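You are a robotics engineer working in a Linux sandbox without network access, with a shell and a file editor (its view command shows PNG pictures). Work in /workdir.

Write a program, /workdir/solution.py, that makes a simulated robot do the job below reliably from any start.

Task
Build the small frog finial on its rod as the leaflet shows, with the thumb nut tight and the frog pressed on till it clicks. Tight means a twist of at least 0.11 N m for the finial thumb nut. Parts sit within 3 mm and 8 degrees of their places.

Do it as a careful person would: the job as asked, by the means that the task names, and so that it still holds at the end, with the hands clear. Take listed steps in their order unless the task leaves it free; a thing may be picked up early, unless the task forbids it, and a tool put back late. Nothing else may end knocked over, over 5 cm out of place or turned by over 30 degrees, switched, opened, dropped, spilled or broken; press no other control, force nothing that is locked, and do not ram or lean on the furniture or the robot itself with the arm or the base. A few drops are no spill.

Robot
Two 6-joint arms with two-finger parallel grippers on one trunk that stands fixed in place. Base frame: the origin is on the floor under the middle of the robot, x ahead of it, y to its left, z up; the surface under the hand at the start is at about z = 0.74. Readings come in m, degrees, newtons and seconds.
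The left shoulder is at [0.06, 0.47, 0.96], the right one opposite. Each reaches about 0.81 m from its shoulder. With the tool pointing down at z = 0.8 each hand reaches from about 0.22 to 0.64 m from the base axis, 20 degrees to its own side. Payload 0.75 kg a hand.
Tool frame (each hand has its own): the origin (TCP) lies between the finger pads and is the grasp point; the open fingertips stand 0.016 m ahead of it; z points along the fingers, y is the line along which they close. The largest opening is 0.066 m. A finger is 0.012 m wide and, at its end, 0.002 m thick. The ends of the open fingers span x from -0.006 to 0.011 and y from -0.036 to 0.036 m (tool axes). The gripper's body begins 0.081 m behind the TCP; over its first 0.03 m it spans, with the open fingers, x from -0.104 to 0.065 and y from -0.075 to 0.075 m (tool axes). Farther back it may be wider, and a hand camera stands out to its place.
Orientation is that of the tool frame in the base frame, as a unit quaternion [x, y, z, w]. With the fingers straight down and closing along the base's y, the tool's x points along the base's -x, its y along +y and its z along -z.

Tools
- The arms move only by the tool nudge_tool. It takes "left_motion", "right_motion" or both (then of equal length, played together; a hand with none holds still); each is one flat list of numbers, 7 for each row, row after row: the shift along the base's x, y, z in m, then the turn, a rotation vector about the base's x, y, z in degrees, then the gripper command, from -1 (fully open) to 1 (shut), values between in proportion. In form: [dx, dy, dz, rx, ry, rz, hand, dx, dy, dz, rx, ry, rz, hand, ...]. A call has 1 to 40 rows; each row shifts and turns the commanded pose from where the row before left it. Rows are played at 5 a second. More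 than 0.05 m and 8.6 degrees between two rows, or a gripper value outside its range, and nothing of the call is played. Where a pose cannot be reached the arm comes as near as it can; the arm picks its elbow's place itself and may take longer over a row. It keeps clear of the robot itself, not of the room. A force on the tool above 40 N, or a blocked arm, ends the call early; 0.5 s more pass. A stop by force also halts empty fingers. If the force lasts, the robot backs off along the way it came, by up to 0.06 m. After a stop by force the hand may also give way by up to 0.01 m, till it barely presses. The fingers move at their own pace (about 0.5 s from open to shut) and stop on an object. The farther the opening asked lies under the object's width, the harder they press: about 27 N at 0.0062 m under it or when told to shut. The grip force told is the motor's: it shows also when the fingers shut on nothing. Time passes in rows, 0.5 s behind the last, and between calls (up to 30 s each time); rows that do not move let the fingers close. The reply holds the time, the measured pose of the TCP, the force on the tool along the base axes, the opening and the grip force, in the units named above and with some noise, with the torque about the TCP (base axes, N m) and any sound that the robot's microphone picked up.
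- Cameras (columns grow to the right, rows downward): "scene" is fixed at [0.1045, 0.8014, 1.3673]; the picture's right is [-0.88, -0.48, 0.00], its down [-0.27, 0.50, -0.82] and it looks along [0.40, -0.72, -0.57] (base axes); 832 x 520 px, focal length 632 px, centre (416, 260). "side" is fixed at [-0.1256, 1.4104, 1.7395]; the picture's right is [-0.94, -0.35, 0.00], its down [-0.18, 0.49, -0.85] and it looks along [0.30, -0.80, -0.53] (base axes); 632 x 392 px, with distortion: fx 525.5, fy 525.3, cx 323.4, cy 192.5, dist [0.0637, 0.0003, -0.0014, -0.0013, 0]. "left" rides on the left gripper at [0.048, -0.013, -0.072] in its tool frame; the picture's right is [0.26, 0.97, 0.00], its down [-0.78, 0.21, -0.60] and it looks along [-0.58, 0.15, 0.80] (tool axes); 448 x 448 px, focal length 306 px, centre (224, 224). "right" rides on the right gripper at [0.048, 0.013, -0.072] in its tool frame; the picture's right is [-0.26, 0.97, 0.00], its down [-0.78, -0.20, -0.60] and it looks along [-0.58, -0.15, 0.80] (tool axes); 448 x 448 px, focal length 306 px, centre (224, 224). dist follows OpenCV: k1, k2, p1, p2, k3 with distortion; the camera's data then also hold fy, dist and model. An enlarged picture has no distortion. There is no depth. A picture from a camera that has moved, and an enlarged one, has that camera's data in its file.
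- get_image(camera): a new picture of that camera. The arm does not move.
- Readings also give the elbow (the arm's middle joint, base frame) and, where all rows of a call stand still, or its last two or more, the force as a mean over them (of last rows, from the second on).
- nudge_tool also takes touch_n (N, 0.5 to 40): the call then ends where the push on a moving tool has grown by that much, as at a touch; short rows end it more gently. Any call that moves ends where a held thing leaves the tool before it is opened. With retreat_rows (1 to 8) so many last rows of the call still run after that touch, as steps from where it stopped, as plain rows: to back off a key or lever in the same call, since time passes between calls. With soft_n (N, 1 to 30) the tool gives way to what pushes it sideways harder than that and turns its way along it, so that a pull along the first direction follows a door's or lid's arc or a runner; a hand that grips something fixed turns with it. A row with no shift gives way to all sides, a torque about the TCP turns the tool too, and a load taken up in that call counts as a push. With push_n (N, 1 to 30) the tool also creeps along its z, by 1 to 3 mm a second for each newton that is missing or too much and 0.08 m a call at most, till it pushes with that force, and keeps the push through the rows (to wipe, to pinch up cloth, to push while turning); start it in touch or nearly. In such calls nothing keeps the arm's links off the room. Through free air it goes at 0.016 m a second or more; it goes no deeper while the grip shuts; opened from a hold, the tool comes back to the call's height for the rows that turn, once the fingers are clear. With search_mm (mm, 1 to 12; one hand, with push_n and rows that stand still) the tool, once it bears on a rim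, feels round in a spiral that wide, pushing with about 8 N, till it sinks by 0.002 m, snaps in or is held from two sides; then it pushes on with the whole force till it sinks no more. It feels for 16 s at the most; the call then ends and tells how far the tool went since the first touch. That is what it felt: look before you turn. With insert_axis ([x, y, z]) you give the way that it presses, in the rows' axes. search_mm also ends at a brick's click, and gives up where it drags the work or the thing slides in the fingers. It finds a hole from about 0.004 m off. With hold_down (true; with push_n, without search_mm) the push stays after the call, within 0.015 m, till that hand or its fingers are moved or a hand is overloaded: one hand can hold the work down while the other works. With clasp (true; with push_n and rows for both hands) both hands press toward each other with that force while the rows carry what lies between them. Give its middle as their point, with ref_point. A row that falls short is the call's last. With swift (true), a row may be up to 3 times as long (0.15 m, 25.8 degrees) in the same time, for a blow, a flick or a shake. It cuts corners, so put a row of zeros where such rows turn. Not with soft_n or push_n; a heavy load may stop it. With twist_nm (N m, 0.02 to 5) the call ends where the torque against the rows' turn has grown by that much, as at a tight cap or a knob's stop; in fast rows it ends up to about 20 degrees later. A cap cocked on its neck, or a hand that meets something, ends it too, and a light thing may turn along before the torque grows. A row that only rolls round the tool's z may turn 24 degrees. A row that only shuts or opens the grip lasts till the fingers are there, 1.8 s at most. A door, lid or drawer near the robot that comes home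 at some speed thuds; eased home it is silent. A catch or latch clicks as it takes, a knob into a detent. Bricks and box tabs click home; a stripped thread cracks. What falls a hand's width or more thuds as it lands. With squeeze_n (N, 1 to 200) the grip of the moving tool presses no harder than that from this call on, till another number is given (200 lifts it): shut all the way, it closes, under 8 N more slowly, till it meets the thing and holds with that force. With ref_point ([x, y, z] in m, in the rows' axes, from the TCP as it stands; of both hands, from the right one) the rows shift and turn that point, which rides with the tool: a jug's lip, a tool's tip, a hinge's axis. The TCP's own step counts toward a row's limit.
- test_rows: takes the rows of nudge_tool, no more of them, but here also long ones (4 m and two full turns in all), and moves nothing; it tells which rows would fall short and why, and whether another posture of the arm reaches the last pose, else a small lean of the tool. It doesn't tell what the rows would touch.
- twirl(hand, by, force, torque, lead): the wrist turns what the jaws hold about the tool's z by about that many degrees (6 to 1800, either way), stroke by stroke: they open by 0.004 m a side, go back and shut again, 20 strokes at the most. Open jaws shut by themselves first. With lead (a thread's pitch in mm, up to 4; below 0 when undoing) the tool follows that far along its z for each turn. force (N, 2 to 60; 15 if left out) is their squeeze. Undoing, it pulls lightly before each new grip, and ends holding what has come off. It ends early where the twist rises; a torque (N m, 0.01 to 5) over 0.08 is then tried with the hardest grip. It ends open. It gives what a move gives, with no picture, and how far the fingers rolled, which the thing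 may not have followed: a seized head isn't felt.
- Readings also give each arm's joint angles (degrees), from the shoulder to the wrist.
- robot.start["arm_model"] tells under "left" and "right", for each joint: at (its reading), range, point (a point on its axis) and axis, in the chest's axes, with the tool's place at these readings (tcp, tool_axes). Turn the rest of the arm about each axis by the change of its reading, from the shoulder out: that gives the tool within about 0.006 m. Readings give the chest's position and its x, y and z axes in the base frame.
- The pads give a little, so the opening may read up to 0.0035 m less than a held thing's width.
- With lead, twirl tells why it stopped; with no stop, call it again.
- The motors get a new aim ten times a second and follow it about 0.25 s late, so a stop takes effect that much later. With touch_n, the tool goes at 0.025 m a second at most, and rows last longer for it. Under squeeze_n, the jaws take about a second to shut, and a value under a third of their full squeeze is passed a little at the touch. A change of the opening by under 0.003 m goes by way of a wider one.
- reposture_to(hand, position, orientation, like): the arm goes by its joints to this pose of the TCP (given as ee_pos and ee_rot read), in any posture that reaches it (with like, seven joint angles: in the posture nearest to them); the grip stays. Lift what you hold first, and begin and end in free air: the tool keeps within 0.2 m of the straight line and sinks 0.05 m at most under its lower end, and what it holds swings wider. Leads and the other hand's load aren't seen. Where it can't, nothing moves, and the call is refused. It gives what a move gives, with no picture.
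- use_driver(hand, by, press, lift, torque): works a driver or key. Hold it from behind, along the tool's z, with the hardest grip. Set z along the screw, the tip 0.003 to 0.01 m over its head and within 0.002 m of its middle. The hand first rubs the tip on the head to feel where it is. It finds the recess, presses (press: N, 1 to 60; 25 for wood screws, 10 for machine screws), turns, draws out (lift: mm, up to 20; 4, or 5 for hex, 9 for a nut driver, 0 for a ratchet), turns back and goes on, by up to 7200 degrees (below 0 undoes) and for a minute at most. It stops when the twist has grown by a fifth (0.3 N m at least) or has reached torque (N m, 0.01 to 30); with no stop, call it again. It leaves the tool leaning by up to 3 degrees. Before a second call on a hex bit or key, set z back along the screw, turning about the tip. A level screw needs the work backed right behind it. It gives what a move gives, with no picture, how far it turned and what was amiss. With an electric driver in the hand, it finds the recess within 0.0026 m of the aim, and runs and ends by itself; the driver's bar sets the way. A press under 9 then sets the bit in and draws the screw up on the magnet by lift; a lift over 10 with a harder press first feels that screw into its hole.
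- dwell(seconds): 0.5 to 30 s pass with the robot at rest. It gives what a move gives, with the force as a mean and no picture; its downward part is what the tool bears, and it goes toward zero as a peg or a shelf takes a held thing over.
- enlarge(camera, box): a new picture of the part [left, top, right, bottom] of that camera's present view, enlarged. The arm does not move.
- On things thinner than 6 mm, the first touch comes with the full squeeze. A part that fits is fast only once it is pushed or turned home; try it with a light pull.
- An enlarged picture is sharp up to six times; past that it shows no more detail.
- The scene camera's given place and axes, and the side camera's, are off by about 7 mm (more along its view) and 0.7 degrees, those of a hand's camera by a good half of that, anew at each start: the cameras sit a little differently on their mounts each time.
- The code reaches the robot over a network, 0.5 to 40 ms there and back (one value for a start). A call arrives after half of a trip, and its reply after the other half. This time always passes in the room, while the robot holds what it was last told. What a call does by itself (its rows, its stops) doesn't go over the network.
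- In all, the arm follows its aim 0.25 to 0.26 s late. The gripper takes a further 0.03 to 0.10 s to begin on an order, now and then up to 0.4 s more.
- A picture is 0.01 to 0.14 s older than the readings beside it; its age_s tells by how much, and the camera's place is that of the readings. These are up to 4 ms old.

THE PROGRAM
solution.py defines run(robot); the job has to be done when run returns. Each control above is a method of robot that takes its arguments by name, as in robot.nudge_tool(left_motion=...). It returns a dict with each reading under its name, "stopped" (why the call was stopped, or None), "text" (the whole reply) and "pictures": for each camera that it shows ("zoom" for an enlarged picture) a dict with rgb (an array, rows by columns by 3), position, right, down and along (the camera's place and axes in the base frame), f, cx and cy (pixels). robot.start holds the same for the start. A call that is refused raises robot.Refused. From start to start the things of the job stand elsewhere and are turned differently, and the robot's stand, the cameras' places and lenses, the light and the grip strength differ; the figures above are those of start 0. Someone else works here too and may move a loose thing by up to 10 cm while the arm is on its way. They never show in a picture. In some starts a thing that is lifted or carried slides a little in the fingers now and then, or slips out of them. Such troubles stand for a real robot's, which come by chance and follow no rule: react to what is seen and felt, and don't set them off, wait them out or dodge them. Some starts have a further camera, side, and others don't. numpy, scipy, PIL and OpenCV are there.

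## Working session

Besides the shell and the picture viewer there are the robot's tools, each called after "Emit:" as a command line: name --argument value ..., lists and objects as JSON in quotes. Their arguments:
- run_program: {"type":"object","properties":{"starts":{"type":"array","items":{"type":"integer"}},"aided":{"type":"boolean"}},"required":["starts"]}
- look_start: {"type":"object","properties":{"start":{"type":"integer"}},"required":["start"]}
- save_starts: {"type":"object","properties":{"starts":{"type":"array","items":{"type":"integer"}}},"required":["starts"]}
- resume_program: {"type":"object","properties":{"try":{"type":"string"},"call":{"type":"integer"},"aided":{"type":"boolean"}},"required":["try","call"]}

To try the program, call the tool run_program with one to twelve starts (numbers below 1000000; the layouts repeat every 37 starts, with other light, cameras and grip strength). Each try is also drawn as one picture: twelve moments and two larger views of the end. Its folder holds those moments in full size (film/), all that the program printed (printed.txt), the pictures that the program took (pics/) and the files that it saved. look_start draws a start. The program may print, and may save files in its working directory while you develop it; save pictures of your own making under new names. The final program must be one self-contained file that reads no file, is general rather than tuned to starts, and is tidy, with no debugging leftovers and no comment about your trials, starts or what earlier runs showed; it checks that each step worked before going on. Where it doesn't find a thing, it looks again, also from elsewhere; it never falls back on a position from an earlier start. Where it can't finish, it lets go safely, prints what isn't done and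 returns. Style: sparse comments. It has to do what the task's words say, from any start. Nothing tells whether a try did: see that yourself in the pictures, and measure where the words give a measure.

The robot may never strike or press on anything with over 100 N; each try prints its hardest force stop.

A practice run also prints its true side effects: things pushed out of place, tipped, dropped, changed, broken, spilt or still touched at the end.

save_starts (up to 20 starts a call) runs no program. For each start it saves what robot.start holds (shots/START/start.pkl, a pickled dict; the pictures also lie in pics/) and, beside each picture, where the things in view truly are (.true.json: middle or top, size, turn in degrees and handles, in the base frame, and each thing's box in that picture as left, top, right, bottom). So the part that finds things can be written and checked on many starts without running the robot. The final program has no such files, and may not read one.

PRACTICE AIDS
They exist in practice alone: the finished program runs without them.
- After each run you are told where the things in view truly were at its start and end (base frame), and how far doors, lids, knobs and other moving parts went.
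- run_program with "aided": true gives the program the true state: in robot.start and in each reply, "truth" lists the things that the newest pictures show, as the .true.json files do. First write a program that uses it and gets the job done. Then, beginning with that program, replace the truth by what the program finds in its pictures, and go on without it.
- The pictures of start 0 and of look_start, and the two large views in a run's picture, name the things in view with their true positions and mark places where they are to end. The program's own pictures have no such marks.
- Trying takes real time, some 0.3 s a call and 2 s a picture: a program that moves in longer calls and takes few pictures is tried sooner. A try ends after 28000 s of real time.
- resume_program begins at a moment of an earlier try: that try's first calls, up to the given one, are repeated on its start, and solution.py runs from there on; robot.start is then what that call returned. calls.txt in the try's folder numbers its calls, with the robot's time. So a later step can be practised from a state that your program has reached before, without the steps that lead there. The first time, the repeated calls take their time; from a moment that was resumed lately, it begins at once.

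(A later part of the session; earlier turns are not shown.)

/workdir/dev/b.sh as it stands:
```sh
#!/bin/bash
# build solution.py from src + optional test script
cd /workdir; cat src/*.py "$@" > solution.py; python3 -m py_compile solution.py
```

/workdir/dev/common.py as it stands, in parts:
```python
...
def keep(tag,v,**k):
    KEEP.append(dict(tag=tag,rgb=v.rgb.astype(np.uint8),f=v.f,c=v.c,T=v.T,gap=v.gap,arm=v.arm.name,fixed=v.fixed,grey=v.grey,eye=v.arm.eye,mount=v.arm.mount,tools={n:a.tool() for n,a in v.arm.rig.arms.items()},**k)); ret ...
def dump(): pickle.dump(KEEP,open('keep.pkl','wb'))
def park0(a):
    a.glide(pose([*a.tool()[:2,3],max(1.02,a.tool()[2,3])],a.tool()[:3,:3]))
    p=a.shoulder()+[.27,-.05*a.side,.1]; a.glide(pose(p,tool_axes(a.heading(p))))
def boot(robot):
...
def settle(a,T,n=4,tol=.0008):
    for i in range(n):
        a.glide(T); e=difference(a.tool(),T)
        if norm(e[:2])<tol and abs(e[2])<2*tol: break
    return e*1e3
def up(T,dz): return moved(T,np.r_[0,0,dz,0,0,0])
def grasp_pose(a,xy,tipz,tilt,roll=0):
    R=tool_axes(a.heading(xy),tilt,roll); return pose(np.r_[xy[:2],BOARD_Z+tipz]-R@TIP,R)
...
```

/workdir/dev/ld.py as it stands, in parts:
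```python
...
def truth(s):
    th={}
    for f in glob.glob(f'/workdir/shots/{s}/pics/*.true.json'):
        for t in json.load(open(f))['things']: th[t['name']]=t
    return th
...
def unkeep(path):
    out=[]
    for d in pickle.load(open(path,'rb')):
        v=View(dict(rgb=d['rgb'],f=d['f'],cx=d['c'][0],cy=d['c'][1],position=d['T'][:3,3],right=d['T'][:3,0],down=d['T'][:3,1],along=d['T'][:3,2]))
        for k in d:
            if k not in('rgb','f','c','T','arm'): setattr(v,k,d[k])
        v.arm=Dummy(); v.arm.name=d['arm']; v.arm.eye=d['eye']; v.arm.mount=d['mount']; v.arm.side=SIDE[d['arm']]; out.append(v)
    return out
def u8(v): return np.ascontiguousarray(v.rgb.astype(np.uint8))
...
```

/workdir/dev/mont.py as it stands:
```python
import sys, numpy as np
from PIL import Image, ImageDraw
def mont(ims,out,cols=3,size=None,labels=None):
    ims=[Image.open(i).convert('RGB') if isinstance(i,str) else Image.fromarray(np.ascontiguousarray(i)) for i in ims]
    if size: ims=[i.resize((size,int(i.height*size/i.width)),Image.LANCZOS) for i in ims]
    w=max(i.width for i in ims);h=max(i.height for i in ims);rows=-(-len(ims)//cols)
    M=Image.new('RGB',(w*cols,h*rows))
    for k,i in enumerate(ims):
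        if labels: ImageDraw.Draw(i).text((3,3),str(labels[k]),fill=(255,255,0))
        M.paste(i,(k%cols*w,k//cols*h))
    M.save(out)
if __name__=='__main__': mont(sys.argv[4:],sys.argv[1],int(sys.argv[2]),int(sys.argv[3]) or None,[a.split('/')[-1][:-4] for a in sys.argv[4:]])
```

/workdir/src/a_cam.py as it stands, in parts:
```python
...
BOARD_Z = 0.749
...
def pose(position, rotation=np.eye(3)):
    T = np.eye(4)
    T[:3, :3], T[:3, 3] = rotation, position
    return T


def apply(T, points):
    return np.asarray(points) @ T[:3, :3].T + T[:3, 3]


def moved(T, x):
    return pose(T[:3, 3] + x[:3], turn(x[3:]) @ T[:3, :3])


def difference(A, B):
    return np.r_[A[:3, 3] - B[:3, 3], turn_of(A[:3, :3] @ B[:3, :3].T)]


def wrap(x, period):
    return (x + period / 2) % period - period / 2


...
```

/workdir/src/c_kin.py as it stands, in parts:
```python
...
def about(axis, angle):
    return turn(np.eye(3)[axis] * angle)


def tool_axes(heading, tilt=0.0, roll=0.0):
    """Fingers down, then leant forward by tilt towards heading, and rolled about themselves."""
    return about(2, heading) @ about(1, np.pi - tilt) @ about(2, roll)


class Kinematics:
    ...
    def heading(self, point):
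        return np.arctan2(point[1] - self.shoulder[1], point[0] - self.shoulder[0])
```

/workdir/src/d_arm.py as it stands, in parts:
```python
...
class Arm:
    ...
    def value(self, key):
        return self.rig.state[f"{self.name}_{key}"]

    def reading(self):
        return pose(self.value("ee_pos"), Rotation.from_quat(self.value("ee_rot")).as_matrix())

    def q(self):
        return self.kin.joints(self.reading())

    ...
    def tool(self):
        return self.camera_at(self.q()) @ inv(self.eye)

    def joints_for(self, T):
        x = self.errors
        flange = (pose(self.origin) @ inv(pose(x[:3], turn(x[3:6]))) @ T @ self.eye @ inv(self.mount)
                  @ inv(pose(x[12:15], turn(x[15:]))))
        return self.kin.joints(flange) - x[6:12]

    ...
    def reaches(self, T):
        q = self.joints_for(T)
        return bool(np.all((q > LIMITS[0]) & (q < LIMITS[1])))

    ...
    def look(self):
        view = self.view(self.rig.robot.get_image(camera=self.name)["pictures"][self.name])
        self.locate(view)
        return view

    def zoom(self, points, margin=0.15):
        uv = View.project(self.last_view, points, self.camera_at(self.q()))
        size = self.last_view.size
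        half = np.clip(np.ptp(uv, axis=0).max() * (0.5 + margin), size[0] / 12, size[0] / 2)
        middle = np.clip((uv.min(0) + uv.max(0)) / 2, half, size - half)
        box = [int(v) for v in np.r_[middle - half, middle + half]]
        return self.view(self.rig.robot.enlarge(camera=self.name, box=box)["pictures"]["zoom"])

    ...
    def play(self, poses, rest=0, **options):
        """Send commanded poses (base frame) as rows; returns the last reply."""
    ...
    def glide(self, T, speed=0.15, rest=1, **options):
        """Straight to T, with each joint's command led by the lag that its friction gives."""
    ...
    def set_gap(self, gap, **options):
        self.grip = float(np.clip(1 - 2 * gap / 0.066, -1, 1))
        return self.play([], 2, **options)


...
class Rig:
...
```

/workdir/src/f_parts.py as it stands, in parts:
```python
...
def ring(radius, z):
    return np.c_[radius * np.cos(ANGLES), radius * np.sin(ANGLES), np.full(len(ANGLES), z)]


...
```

```bash
cd /workdir; cat >> dev/common.py <<'E'
def from_dir(a,target,dist,azimuth,polar):
    """camera looks at target along azimuth, polar angle from straight down"""
    R=tool_axes(azimuth,polar-0.64)@about(2,0.26*a.side)
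    return pose(np.asarray(target)-R@(a.eye[:3,3]+a.eye[:3,2]*dist),R)
def bodyclear(T,rod):
    P=apply(T,[[x,y,z] for x in(-.104,-.05,0,.075) for y in(-.075,0,.075) for z in(-.06,-.11,-.2)]+[[0,0,0]])
    d=norm(P[:,:2]-rod[:2],axis=1); return np.min(np.where(P[:,2]<.97,d,1))
E
cat > tmp/t4.py <<'E'
def run(robot):
  rig=boot(robot); L,R=rig.arms['left'],rig.arms['right']
  try:
    a=R; c=rig.toW(rig.truth['little frog']['centre']); rod=rig.toW(rig.truth['weighted finial foot']['centre'])
    h=a.heading(c); a.glide(pose([*c[:2],1.0],tool_axes(h)))
    for polar,azs in ((.64,np.arange(-2.6,2.7,.52)),(1.1,np.arange(2.6,-2.7,-.65)),(.2,(-2,-.7,.6,2))):
        for az in azs:
            T=from_dir(a,c,.16,h+az,polar)
            if not a.reaches(T) or bodyclear(T,rod)<.05: print('skip',polar,az); continue
            if np.abs(a.joints_for(T)-a.q()).max()>1.2: a.glide(up(a.tool(),.08)); a.glide(up(T,.08))
            a.glide(T); v=keep('frog',a.look(),at=c); keep('frogz',a.zoom(c+ring(.033,0),.1),at=c); print(polar,az,v.fixed)
    park0(a)
    for a in (L,R):
        h=a.heading(rod)
        for z,d,polar in ((.84,.28,.9),(.84,.26,1.2),(.91,.17,1.25),(.76,.2,1.15)):
            T=from_dir(a,[*rod[:2],z],d,h,polar)
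            print(a.reaches(T),np.degrees(a.joints_for(T)))
            if not a.reaches(T) or (a is L and z!=.84): continue
            a.glide(T); v=keep('foot',a.look(),at=rod); print(v.fixed)
            if z>.9: keep('pin',a.zoom([[*rod[:2],.895],[*rod[:2],.936]]),at=rod)
            elif z<.8: keep('footz',a.zoom([*rod[:2],.755]+ring(.056,0),.02),at=rod)
        park0(a)
    a=R; h=a.heading(rod)
    tilt=next(t for t in np.arange(0,.8,.05) if a.reaches(up(grasp_pose(a,rod,.135,t),.07)))
    G=grasp_pose(a,rod,.135,tilt); print('tilt',tilt); a.glide(up(G,.09)); a.glide(G); print(settle(a,G)); keep('rod',a.look(),at=rod)
    print(a.set_gap(0)['text']); print(robot.dwell(seconds=1)['text'])
    print(a.glide(up(G,.02),speed=.03,rest=4)['text']); keep('rod',a.look(),at=rod)
    G2=moved(G,np.r_[-.1*np.cos(h),-.1*np.sin(h),0,0,0,0])
    print(a.glide(up(G2,.02),speed=.06,rest=4)['text']); keep('rod',a.look(),at=rod)
    print(a.glide(G2,speed=.03,rest=4)['text']); a.set_gap(.066); keep('rod',a.look(),at=rod); a.glide(up(G2,.1)); park0(a)
    G=grasp_pose(a,c,.003,0,-wrap(np.radians(rig.truth['little frog']['yaw'])-a.heading(c),np.pi))
    a.glide(pose([*G[:2,3],.98],G[:3,:3])); settle(a,up(G,.04)); a.glide(G,speed=.03); settle(a,G,2); a.set_gap(0); T0=a.tool(); keep('fgrip',a.look(),at=c)
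    held=inv(T0)@pose([*c[:2],BOARD_Z]); a.glide(pose([*G[:2,3],1.03],G[:3,:3]))
    p=np.array([-.05,-.03,1.08]); T=pose(p,tool_axes(a.heading(p),1.5))
    for tl in (1.0,.8,.6,.5,.4):
        T=pose(p,tool_axes(a.heading(p),tl)); print(tl,a.reaches(T),np.degrees(a.joints_for(T)))
        if a.reaches(T): break
    a.glide(T); keep('fheld',a.look(),held=held); P=apply(a.tool()@held,[0,0,0]); o=L
    for az,polar in ((0,1.35),(.4,1.35),(0,1.5),(0,1.2),(-.4,1.3)):
        T=from_dir(o,P,.2,o.heading(P)+az,polar); print(o.reaches(T),np.degrees(o.joints_for(T)))
        if o.reaches(T): o.glide(T); o.look(); keep('under',o.zoom(P+ring(.035,0)),held=held)
    park0(o); a.glide(pose([*G[:2,3],1.03],G[:3,:3])); settle(a,up(G,.02),2); a.glide(G,speed=.03); a.set_gap(.066); a.glide(up(G,.1)); park0(a)
  finally: dump()
E
dev/b.sh dev/common.py tmp/t4.py
```

```text
(no output)
```

Emit:
run_program --starts '[3]' --aided true

```text
start 3: the program ran to its end; ended at 286 s after 174 calls; force stops 0; side effects: none; picture: runs/009_start3/film.png
truly, at the start (base frame, m): weighted finial foot middle [0.516, -0.042, 0.841], turned -89.0 degrees; plinth disc middle [0.561, -0.267, 0.755], turned -28.0 degrees; waisted spool middle [0.425, 0.297, 0.764], turned 105.0 degrees; bead ring middle [0.609, 0.087, 0.754], turned -43.0 degrees; flared cup middle [0.307, -0.318, 0.757], turned 120.0 degrees; finial ball middle [0.408, -0.003, 0.774], turned 15.0 degrees; neck collar middle [0.594, -0.152, 0.756], turned 105.0 degrees; lily pad middle [0.321, -0.008, 0.753], turned -59.0 degrees; finial thumb nut middle [0.469, 0.145, 0.754], turned -146.0 degrees; little frog middle [0.442, -0.235, 0.768], turned 143.0 degrees; finial project board middle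 [0.466, -0.043, 0.744], turned -89.0 degrees
truly, at the end (base frame, m): weighted finial foot middle [0.493, -0.064, 0.841], turned -92.0 degrees; plinth disc middle [0.561, -0.267, 0.755], turned -28.0 degrees; waisted spool middle [0.425, 0.297, 0.764], turned 105.0 degrees; bead ring middle [0.609, 0.087, 0.754], turned -43.0 degrees; flared cup middle [0.307, -0.318, 0.757], turned 120.0 degrees; finial ball middle [0.408, -0.003, 0.774], turned 15.0 degrees; neck collar middle [0.594, -0.152, 0.756], turned 105.0 degrees; lily pad middle [0.321, -0.008, 0.753], turned -59.0 degrees; finial thumb nut middle [0.469, 0.145, 0.754], turned -146.0 degrees; little frog middle [0.499, -0.209, 0.768], turned 142.0 degrees
, 0.063, 0.156]
right_wrist_force: [-3.9, -3.9, -12.1]
right_mean force: [-4.58, -4.66, -11.62]
right_wrist_torque: [0.08, -0.03, 0.01]
right_finger_gap: 0.0072
right_grasp_force: 24.9
right_joint angles: [43.4, 45.4, 0.0, 49.7, -0.1, 65.6, 1.3]
right_elbow: [0.2473, -0.2972, 1.1264]
right joints allow a turn about the tool's z of: [170.0, -170.0]
chest position: [0.0001, 0.0001, 0.96]
chest axes: [[1.0, 0.0, -0.0002], [0.0, 1.0, 0.0], [0.0002, 0.0, 1.0]]
time: 208.5
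left_ee_pos: [0.3303, 0.4303, 1.0739]
left_ee_rot: [0.122, 0.992, 0.03, 0.012]
left_wrist_force: [0.7, -0.6, -0.1]
left_mean force: [0.9, -0.08, 0.1]
left_wrist_torque: [-0.02, -0.02, 0.04]
left_finger_gap: 0.0664
left_grasp_force: 0.0
left_joint angles: [10.9, -17.1, 0.0, 105.4, -3.6, 90.5, -3.3]
left_elbow: [0.0296, 0.4749, 1.2649]
right_ee_pos: [0.4429, -0.1101, 0.9171]
right_ee_rot: [-0.357, 0.918, 0.063, 0.158]
right_wrist_force: [7.1, 5.6, -8.2]
right_mean force: [6.9, 6.3, -7.06]
right_wrist_torque: [-0.01, 0.1, 0.02]
right_finger_gap: 0.0072
right_grasp_force: 25.0
right_joint angles: [43.3, 24.2, 0.0, 86.1, -0.1, 50.1, 0.7]
right_elbow: [0.1878, -0.3456, 1.2054]
right joints allow a turn about the tool's z of: [170.0, -170.0]
chest position: [-0.0, 0.0001, 0.96]
chest axes: [[1.0, 0.0, -0.0002], [0.0, 1.0, 0.0], [0.0002, 0.0, 1.0]]
time: 210.7
left_ee_pos: [0.3302, 0.4303, 1.074]
left_ee_rot: [0.123, 0.992, 0.03, 0.013]
left_wrist_force: [1.4, 0.7, 0.8]
left_mean force: [0.83, -0.28, 0.26]
left_wrist_torque: [-0.02, 0.01, -0.03]
left_finger_gap: 0.0664
left_grasp_force: 0.1
left_joint angles: [10.9, -17.1, 0.0, 105.4, -3.6, 90.5, -3.3]
left_elbow: [0.0296, 0.4749, 1.2649]
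right_ee_pos: [0.4458, -0.1078, 0.917]
right_ee_rot: [-0.358, 0.912, 0.077, 0.184]
right_wrist_force: [3.9, 3.6, 13.3]
right_mean force: [3.93, 3.47, 12.58]
right_wrist_torque: [-0.06, -0.01, -0.03]
right_finger_gap: 0.0072
right_grasp_force: 25.1
right_joint angles: [43.1, 23.2, 0.0, 88.7, 0.4, 45.2, 0.0]
right_elbow: [0.1861, -0.3513, 1.2126]
right joints allow a turn about the tool's z of: [170.0, -170.0]
chest position: [-0.0002, 0.0002, 0.96]
chest axes: [[1.0, 0.0, 0.0001], [0.0, 1.0, -0.0001], [-0.0001, 0.0001, 1.0]]
1.0 True [ 48.08   1.93 101.1    0.    19.47   0.7 ]
True [-56.29   9.11  80.92   3.32  50.09  18.4 ]
True [-68.9   15.29  72.23  28.83  61.   -23.38]
True [-56.23   5.18  93.44   3.26  32.85  18.41]
True [-56.23  15.75  64.81   3.16  68.1   18.58]
True [-44.26  17.15  67.04 -19.38  65.76  57.34]
```

```bash
cd /workdir; grep -v -E "^left_|chest|elbow|allow|ee_rot|torque" runs/009_start3/printed.txt | cut -c1-160 | head -90; cat > tmp/v.py <<'E'
exec(open('dev/ld.py').read())
K=unkeep('runs/009_start3/keep.pkl')
mont([u8(v) for v in K if v.tag in('foot','pin','footz','rod')],'tmp/a.png',4,400)
mont([u8(v) for v in K if v.tag in('frogz','fgrip','fheld','under')],'tmp/b.png',7,230)
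E
python3 tmp/v.py
```

```text
fingers (array([-0.01, -0.  ,  0.  , -0.  ,  0.01,  0.  ]), np.float64(0.21554760151606817)) [-0.01 -0.    0.   -0.   -0.   -0.  ]
fingers (array([0., 0., 0., 0., 0., 0.]), np.float64(0.21429196340999104)) [ 0.  0.  0. -0.  0. -0.]
0.64 -2.6 True
0.64 -2.08 True
0.64 -1.56 True
0.64 -1.04 True
0.64 -0.52 True
0.64 0.0 True
0.64 0.52 True
0.64 1.04 True
0.64 1.56 True
0.64 2.0799999999999996 True
0.64 2.6 True
skip 1.1 2.6
1.1 1.9500000000000002 True
1.1 1.3000000000000003 True
1.1 0.6500000000000004 True
skip 1.1 4.440892098500626e-16
1.1 -0.6499999999999995 True
1.1 -1.2999999999999994 True
1.1 -1.9499999999999988 True
skip 1.1 -2.599999999999999
0.2 -2 True
0.2 -0.7 True
0.2 0.6 True
0.2 2 True
True [-49.23  25.7   74.54   3.19  65.72  18.51]
True
True [-49.26  19.76 101.14   3.5   27.8   18.16]
True
True [-49.25  30.55  77.44   3.41  37.85  18.31]
True [-49.23  39.86  85.92   3.59  25.79  18.09]
True [ 42.91  14.48  91.37   0.19  58.96 -14.64]
True
True [ 42.87  10.01 114.87   0.41  22.84 -14.86]
True
True [ 42.93  19.59  94.26   0.28  31.01 -14.65]
True
True [ 42.92  30.87 102.24   0.36  17.49 -14.79]
False
tilt 0.35000000000000003
[ 0.15 -0.79  5.53 -1.21 -4.44  9.04]
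time: 201.3
right_ee_pos: [0.515, -0.0427, 0.9085]
right_wrist_force: [4.1, 4.8, 0.1]
right_mean force: [4.05, 4.31, -0.22]
right_finger_gap: 0.0072
right_grasp_force: 24.3
right_joint angles: [43.2, 45.4, 0.0, 50.9, 0.1, 63.1, 0.0]
time: 202.8
right_ee_pos: [0.515, -0.0429, 0.9086]
right_wrist_force: [3.9, 4.3, -0.8]
right_mean force: [4.25, 4.76, -0.1]
right_finger_gap: 0.0072
right_grasp_force: 25.1
right_joint angles: [43.2, 45.4, 0.0, 50.9, 0.1, 63.1, 0.2]
time: 204.7
right_ee_pos: [0.5108, -0.0441, 0.9135]
right_wrist_force: [-3.9, -3.9, -12.1]
right_mean force: [-4.58, -4.66, -11.62]
right_finger_gap: 0.0072
right_grasp_force: 24.9
right_joint angles: [43.4, 45.4, 0.0, 49.7, -0.1, 65.6, 1.3]
time: 208.5
right_ee_pos: [0.4429, -0.1101, 0.9171]
right_wrist_force: [7.1, 5.6, -8.2]
right_mean force: [6.9, 6.3, -7.06]
right_finger_gap: 0.0072
right_grasp_force: 25.0
right_joint angles: [43.3, 24.2, 0.0, 86.1, -0.1, 50.1, 0.7]
time: 210.7
right_ee_pos: [0.4458, -0.1078, 0.917]
right_wrist_force: [3.9, 3.6, 13.3]
right_mean force: [3.93, 3.47, 12.58]
right_finger_gap: 0.0072
right_grasp_force: 25.1
right_joint angles: [43.1, 23.2, 0.0, 88.7, 0.4, 45.2, 0.0]
1.0 True [ 48.08   1.93 101.1    0.    19.47   0.7 ]
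True [-56.29   9.11  80.92   3.32  50.09  18.4 ]
True [-68.9   15.29  72.23  28.83  61.   -23.38]
True [-56.23   5.18  93.44   3.26  32.85  18.41]
True [-56.23  15.75  64.81   3.16  68.1   18.58]
True [-44.26  17.15  67.04 -19.38  65.76  57.34]
```

View /workdir/tmp/a.png

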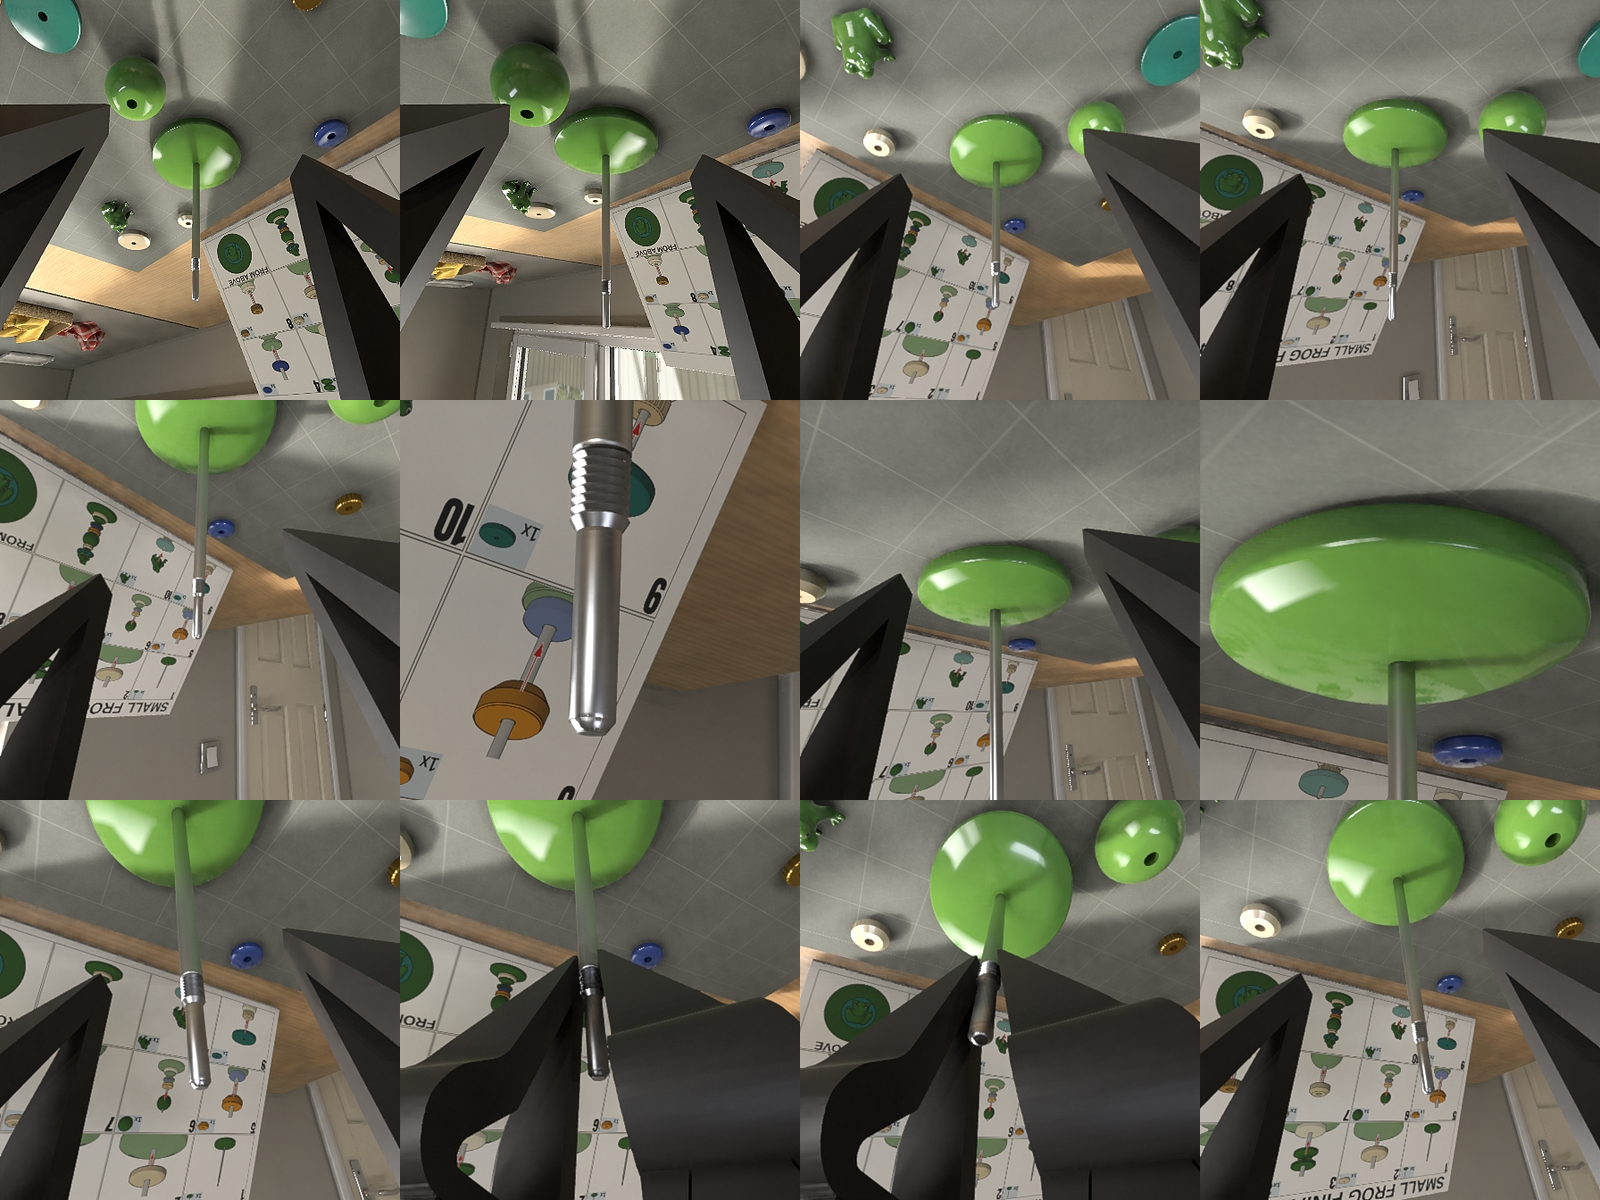

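View /workdir/tmp/b.png

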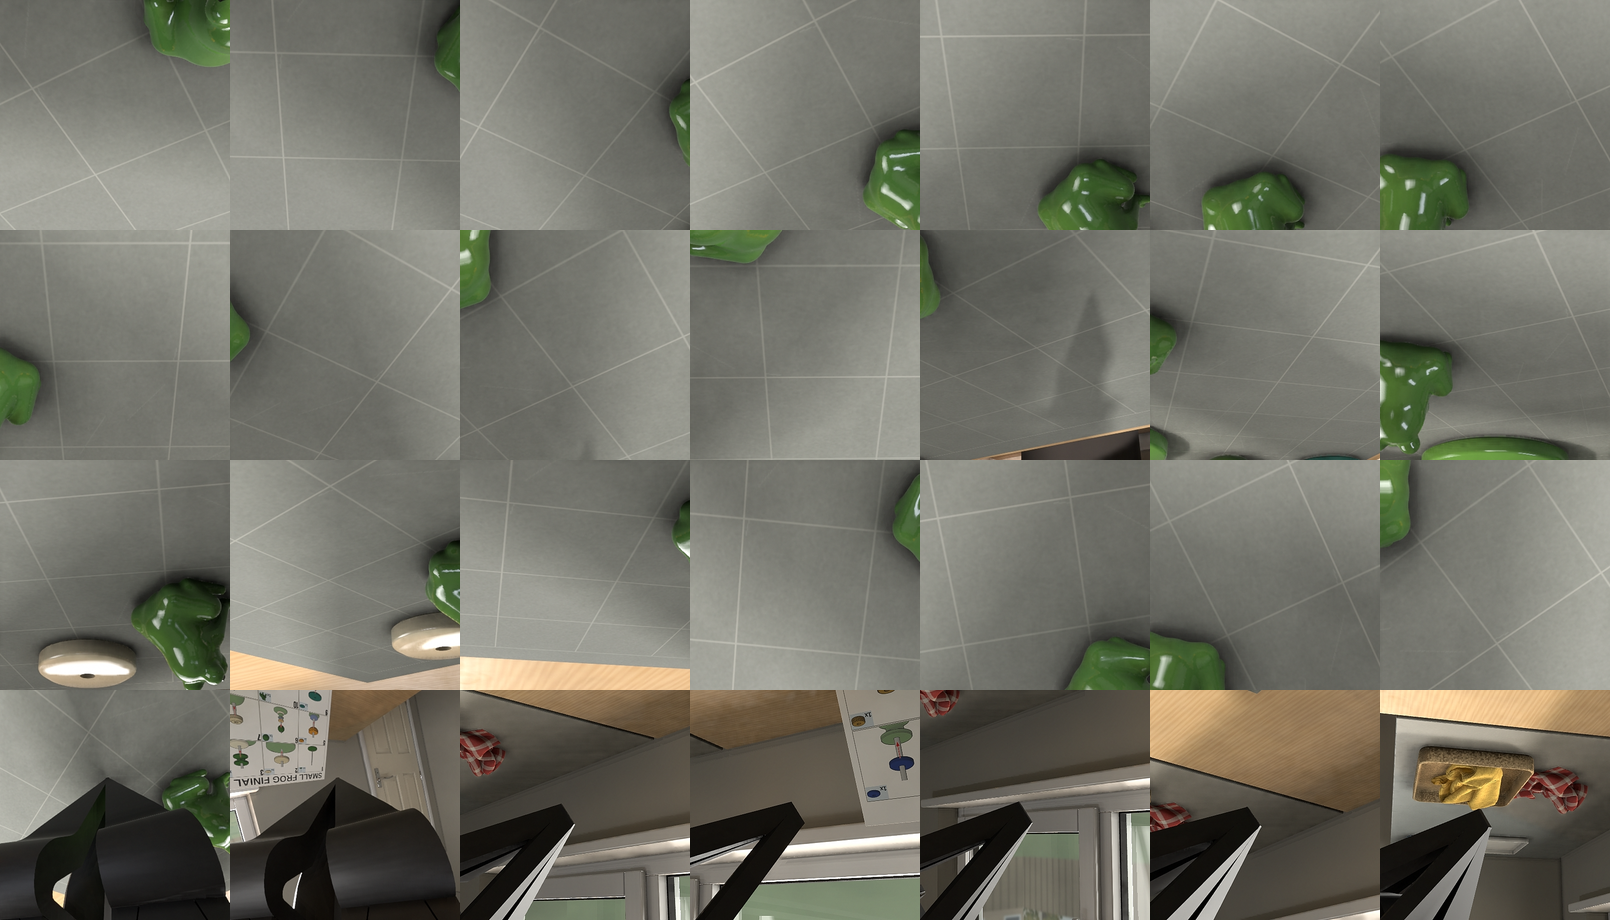

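```bash
cd /workdir; cat >> dev/common.py <<'E'
_call=Rig.call
def call2(self,control,**k):
    r=_call(self,control,**k)
    if hasattr(self,'truth'):
        for t in r.get('truth') or []: self.truth[t['name']]=t
    return r
Rig.call=call2
def say(a,tag):
    s=a.rig.state; extra=[l for l in s['text'].split('\n') if not l.startswith(('left_','right_','chest','time','left joints','right joints'))]
    print(tag,'t',s['time'],'tcp',a.tool()[:3,3]*1e3,'lag',difference(a.reading(),a.command)[:3]*1e3,'F',s.get(a.name+'_mean force',a.value('wrist_force')),'M',a.value('wrist_torque'),'gap',a.value('finger_gap'),a.value('grasp_force'),s['stopped'],extra)
def cmd(a,d,n=1,rest=2,**o):
    return a.play([moved(a.command,np.r_[d,0,0,0]*(k+1)/n) for k in range(n)],rest,**o)
E
cat > tmp/t4.py <<'E'
def run(robot):
  rig=boot(robot); L,R=rig.arms['left'],rig.arms['right']
  try:
    a=R; rod=rig.toW(rig.truth['weighted finial foot']['centre']); h=a.heading(rod)
    tilt=next(t for t in np.arange(0,.8,.05) if a.reaches(up(grasp_pose(a,rod,.125,t),.08)))
    G=grasp_pose(a,rod,.125,tilt); print('tilt',tilt); a.glide(up(G,.1)); a.glide(G); print(settle(a,G))
    cmd(a,[0,0,.02],2); say(a,'free up');cmd(a,[0,0,-.02],2); say(a,'free down'); settle(a,G)
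    a.set_gap(0); say(a,'grip'); z0=a.tool()[2,3]
    for i in range(14):
        cmd(a,[0,0,.006],2); say(a,'up')
        if a.tool()[2,3]>z0+.02: break
    keep('rod',a.look(),at=rod)
    for i in range(5): cmd(a,[0,0,-.004],2); say(a,'down')
    cmd(a,[0,0,.012],2)
    cmd(a,[-.08*np.cos(h),-.08*np.sin(h),0],12); say(a,'carried');keep('rod',a.look(),at=rod)
    for i in range(12):
        cmd(a,[0,0,-.005],2); say(a,'down')
        if a.tool()[2,3]<z0+.0 and a.value('wrist_force')[2]>0: break
    a.set_gap(.066); keep('rod',a.look(),at=rod); a.glide(up(a.tool(),.1)); rod=rig.toW(rig.truth['weighted finial foot']['centre'])
    c=rig.toW(rig.truth['little frog']['centre'])
    h=a.heading(c); a.glide(pose([*c[:2],1.0],tool_axes(h))); a.glide(pose([*c[:2],.85],tool_axes(h))); a.look()
    for polar,azs in ((.64,np.arange(-2.6,2.7,.52)),(1.1,np.arange(2.6,-2.7,-.65)),(.2,(-2,-.7,.6,2))):
        for az in azs:
            c=rig.toW(rig.truth['little frog']['centre'])
            T=from_dir(a,c,.16,h+az,polar)
            if not a.reaches(T) or bodyclear(T,rod)<.04: print('skip',polar,az); continue
            if np.abs(a.joints_for(T)-a.q()).max()>1.2: a.glide(up(a.tool(),.12)); a.glide(up(T,.12))
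            a.glide(T); v=keep('frog',a.look(),at=c); keep('frogz',a.zoom(c+ring(.033,0),.1),at=c)
    a.glide(up(a.tool(),.15)); park0(a); print(rig.truth['little frog'])
    G=grasp_pose(a,c,.003,0,-wrap(np.radians(rig.truth['little frog']['yaw'])-a.heading(c),np.pi)); print(a.reaches(G),bodyclear(G,rod))
    a.glide(pose([*G[:2,3],.98],G[:3,:3])); settle(a,up(G,.04)); a.glide(G,speed=.03); settle(a,G,2); a.set_gap(0); T0=a.tool(); keep('fgrip',a.look(),at=c)
    held=inv(T0)@pose([*c[:2],BOARD_Z]); a.glide(pose([*G[:2,3],1.03],G[:3,:3]))
    p=np.array([-.05,-.03,1.12]); T=pose(p,tool_axes(a.heading(p),1.0))
    a.glide(T); keep('fheld',a.look(),held=held); P=apply(a.tool()@held,[0,0,0]); o=L
    for az,polar in ((0,1.5),(.4,1.5),(0,1.7),(-.4,1.5)):
        T=from_dir(o,P,.2,o.heading(P)+az,polar); print(o.reaches(T),np.degrees(o.joints_for(T)))
        if o.reaches(T): o.glide(T); o.look(); keep('under',o.zoom(P+ring(.035,0)),held=held)
    park0(o); a.glide(pose([*G[:2,3],1.03],G[:3,:3])); settle(a,up(G,.02),2); a.glide(G,speed=.03); a.set_gap(.066); a.glide(up(G,.1)); park0(a)
  finally: dump()
E
dev/b.sh dev/common.py tmp/t4.py
```

```text
(no output)
```

Emit:
run_program --starts '[3]' --aided true

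```text
start 3: the program ran to its end; ended at 269 s after 163 calls; force stops 0; side effects: none; picture: runs/010_start3/film.png
truly, at the start (base frame, m): weighted finial foot middle [0.516, -0.042, 0.841], turned -89.0 degrees; plinth disc middle [0.561, -0.267, 0.755], turned -28.0 degrees; waisted spool middle [0.425, 0.297, 0.764], turned 105.0 degrees; bead ring middle [0.609, 0.087, 0.754], turned -43.0 degrees; flared cup middle [0.307, -0.318, 0.757], turned 120.0 degrees; finial ball middle [0.408, -0.003, 0.774], turned 15.0 degrees; neck collar middle [0.594, -0.152, 0.756], turned 105.0 degrees; lily pad middle [0.321, -0.008, 0.753], turned -59.0 degrees; finial thumb nut middle [0.469, 0.145, 0.754], turned -146.0 degrees; little frog middle [0.442, -0.235, 0.768], turned 143.0 degrees; finial project board middle [0.466, -0.043, 0.744], turned -89.0 degrees
truly, at the end (base frame, m): weighted finial foot middle [0.453, -0.105, 0.841], turned -90.0 degrees; plinth disc middle [0.561, -0.267, 0.755], turned -28.0 degrees; waisted spool middle [0.425, 0.297, 0.764], turned 105.0 degrees; bead ring middle [0.61, 0.087, 0.754], turned -43.0 degrees; flared cup middle [0.307, -0.318, 0.757], turned 120.0 degrees; finial ball middle [0.408, -0.003, 0.774], turned 15.0 degrees; neck collar middle [0.594, -0.152, 0.756], turned 105.0 degrees; lily pad middle [0.322, -0.008, 0.753], turned -59.0 degrees; finial thumb nut middle [0.469, 0.145, 0.754], turned -146.0 degrees; little frog middle [0.446, -0.234, 0.768], turned 141.0 degrees
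 901.5 ] lag [1.4 1.3 8.1] F [3.52, 2.97, -9.39] M [-0.11, 0.12, -0.03] gap 0.0071 25.4 None []
down t 98.8 tcp [ 47.26  -3.31 896.5 ] lag [1.  0.8 7.1] F [3.42, 3.62, -9.85] M [-0.15, 0.09, -0.02] gap 0.0071 25.6 None []
carried t 103.4 tcp [ -9.53 -56.65 896.75] lag [ 3.34  0.8  -4.9 ] F [8.54, 8.04, -9.19] M [-0.1, 0.09, -0.03] gap 0.0071 25.0 None []
down t 104.8 tcp [-10.33 -57.23 896.09] lag [ 2.64  0.3  -0.5 ] F [7.8, 6.52, -10.15] M [-0.25, 0.18, -0.02] gap 0.0071 23.9 None []
down t 106.1 tcp [-11.22 -58.01 893.59] lag [ 1.74 -0.5   2.  ] F [5.39, 4.51, -11.15] M [-0.06, 0.04, 0.0] gap 0.0074 24.5 None []
down t 107.5 tcp [-11.22 -57.6  892.38] lag [ 1.74 -0.1   5.8 ] F [4.1, 4.31, -11.22] M [-0.04, 0.08, 0.03] gap 0.0074 24.9 None []
down t 108.8 tcp [-11.31 -57.69 892.07] lag [ 1.64 -0.2  10.5 ] F [2.32, 1.62, -4.96] M [-0.18, 0.21, 0.01] gap 0.0074 24.9 None []
down t 110.1 tcp [-10.79 -57.27 892.26] lag [ 2.14  0.2  15.7 ] F [1.62, 0.57, -2.06] M [-0.16, 0.26, 0.0] gap 0.0074 25.3 None []
down t 111.4 tcp [ -9.78 -56.86 892.34] lag [ 3.14  0.6  20.8 ] F [1.28, -0.15, 0.32] M [-0.18, 0.13, 0.01] gap 0.0074 24.7 None []
down t 112.7 tcp [ -9.07 -56.86 892.53] lag [ 3.84  0.6  26.  ] F [0.68, -0.71, 3.0] M [-0.15, 0.16, 0.01] gap 0.0074 24.8 None []
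down t 114.0 tcp [ -8.64 -56.55 892.52] lag [ 4.24  0.9  31.  ] F [-0.33, -1.56, 5.41] M [-0.16, 0.15, 0.02] gap 0.0074 24.9 None []
down t 115.4 tcp [ -7.62 -55.44 892.6 ] lag [ 5.24  2.   36.1 ] F [-0.75, -2.12, 7.91] M [-0.13, 0.13, -0.03] gap 0.0074 24.7 None []
down t 116.7 tcp [ -6.4  -54.74 892.78] lag [0. 0. 0.] F [-1.87, -2.87, 10.51] M [-0.19, 0.05, -0.01] gap 0.0074 25.4 None []
down t 118.0 tcp [ -5.68 -53.82 892.97] lag [0.7 0.9 5.2] F [-3.0, -2.97, 12.99] M [-0.16, 0.07, -0.03] gap 0.0074 25.5 None []
down t 119.3 tcp [ -4.96 -53.22 893.25] lag [ 1.4  1.5 10.5] F [-2.32, -4.08, 14.86] M [-0.17, 0.17, 0.0] gap 0.0074 25.0 None []
skip 0.64 -2.6
skip 0.64 -2.08
skip 1.1 2.6
skip 1.1 4.440892098500626e-16
skip 1.1 -0.6499999999999995
skip 1.1 -1.2999999999999994
skip 1.1 -1.9499999999999988
skip 1.1 -2.599999999999999
skip 0.2 0.6
{'name': 'little frog', 'centre': [0.442, -0.235, 0.768], 'size': [0.046, 0.042, 0.039], 'yaw': 143.0, 'tilt': 0, 'foot_top_z': [0.749, 0.788]}
True 0.035730275015223814
True [-56.11   4.95  86.55   3.16  40.1   18.54]
True [-70.48  11.67  77.52  37.43  54.33 -29.89]
True [-56.08   2.33 100.55   3.2   17.24  18.48]
True [-41.8   11.9   77.12 -31.15  54.33  66.94]
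```

```bash
cd /workdir; head -24 runs/010_start3/printed.txt | cut -c1-170; cat > tmp/v.py <<'E'
exec(open('dev/ld.py').read())
K=unkeep('runs/010_start3/keep.pkl')
mont([u8(v) for v in K if v.tag in('frogz','fgrip','fheld','under','rod')],'tmp/b.png',7,230)
E
python3 tmp/v.py
```

```text
fingers (array([-0.01, -0.  ,  0.  , -0.  ,  0.01,  0.  ]), np.float64(0.22719600818211794)) [-0.01 -0.    0.   -0.   -0.   -0.  ]
fingers (array([0., 0., 0., 0., 0., 0.]), np.float64(0.2065490041590463)) [ 0.  0.  0.  0.  0. -0.]
tilt 0.35000000000000003
[-0.15  0.8   1.6   2.05 -2.45  0.13]
free up t 77.9 tcp [ 47.04  -1.61 898.15] lag [ -4.17  -1.66 -11.67] F [-3.98, -3.73, -1.18] M [0.09, -0.06, -0.02] gap 0.0661 0.1 None []
free down t 79.2 tcp [ 48.18  -0.39 889.01] lag [-3.07 -0.46 -0.77] F [1.61, 1.55, 1.4] M [-0.07, 0.09, -0.03] gap 0.0661 0.0 None []
grip t 84.2 tcp [ 47.96  -1.69 886.32] lag [ -4.35  -2.78 -26.68] F [4.07, 4.15, -0.48] M [0.12, -0.01, 0.01] gap 0.0071 25.2 None []
up t 85.5 tcp [ 46.95  -2.49 886.64] lag [ -5.35  -3.58 -32.38] F [1.41, 1.24, -1.63] M [0.23, -0.1, 0.0] gap 0.0071 25.3 None []
up t 86.8 tcp [ 45.21  -4.79 888.77] lag [ -7.05  -5.88 -36.28] F [-4.37, -3.3, -10.09] M [0.09, 0.0, 0.0] gap 0.0071 25.1 None []
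up t 88.1 tcp [ 45.51  -4.5  893.07] lag [ -6.75  -5.58 -37.98] F [-4.02, -3.68, -12.63] M [0.05, -0.06, -0.02] gap 0.0071 25.0 None []
up t 89.4 tcp [ 45.8   -4.03 899.48] lag [ -6.45  -5.08 -37.58] F [-4.1, -3.61, -12.43] M [0.07, 0.0, -0.02] gap 0.0071 25.5 None []
up t 90.8 tcp [ 45.9   -4.24 903.18] lag [0. 0. 0.] F [-3.77, -3.55, -12.54] M [0.06, -0.03, -0.03] gap 0.0071 24.7 None []
up t 92.1 tcp [ 46.5   -3.66 910.18] lag [0.6 0.6 1. ] F [-4.13, -3.92, -12.77] M [0.06, -0.02, -0.01] gap 0.0071 25.1 None []
down t 93.5 tcp [ 47.03  -3.34 910.81] lag [0.8 0.8 5.4] F [-1.09, -1.02, -11.25] M [-0.09, 0.15, 0.0] gap 0.0071 25.4 None []
down t 94.8 tcp [ 48.56  -2.24 909.7 ] lag [2.3 1.9 8.3] F [3.47, 3.67, -9.45] M [-0.11, 0.13, 0.03] gap 0.0071 24.3 None []
down t 96.2 tcp [ 48.26  -2.43 906.  ] lag [2.  1.7 8.6] F [3.48, 3.35, -9.24] M [-0.07, 0.13, -0.04] gap 0.0071 25.1 None []
down t 97.5 tcp [ 47.66  -2.82 901.5 ] lag [1.4 1.3 8.1] F [3.52, 2.97, -9.39] M [-0.11, 0.12, -0.03] gap 0.0071 25.4 None []
down t 98.8 tcp [ 47.26  -3.31 896.5 ] lag [1.  0.8 7.1] F [3.42, 3.62, -9.85] M [-0.15, 0.09, -0.02] gap 0.0071 25.6 None []
carried t 103.4 tcp [ -9.53 -56.65 896.75] lag [ 3.34  0.8  -4.9 ] F [8.54, 8.04, -9.19] M [-0.1, 0.09, -0.03] gap 0.0071 25.0 None []
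down t 104.8 tcp [-10.33 -57.23 896.09] lag [ 2.64  0.3  -0.5 ] F [7.8, 6.52, -10.15] M [-0.25, 0.18, -0.02] gap 0.0071 23.9 None []
down t 106.1 tcp [-11.22 -58.01 893.59] lag [ 1.74 -0.5   2.  ] F [5.39, 4.51, -11.15] M [-0.06, 0.04, 0.0] gap 0.0074 24.5 None []
down t 107.5 tcp [-11.22 -57.6  892.38] lag [ 1.74 -0.1   5.8 ] F [4.1, 4.31, -11.22] M [-0.04, 0.08, 0.03] gap 0.0074 24.9 None []
down t 108.8 tcp [-11.31 -57.69 892.07] lag [ 1.64 -0.2  10.5 ] F [2.32, 1.62, -4.96] M [-0.18, 0.21, 0.01] gap 0.0074 24.9 None []
down t 110.1 tcp [-10.79 -57.27 892.26] lag [ 2.14  0.2  15.7 ] F [1.62, 0.57, -2.06] M [-0.16, 0.26, 0.0] gap 0.0074 25.3 None []
```

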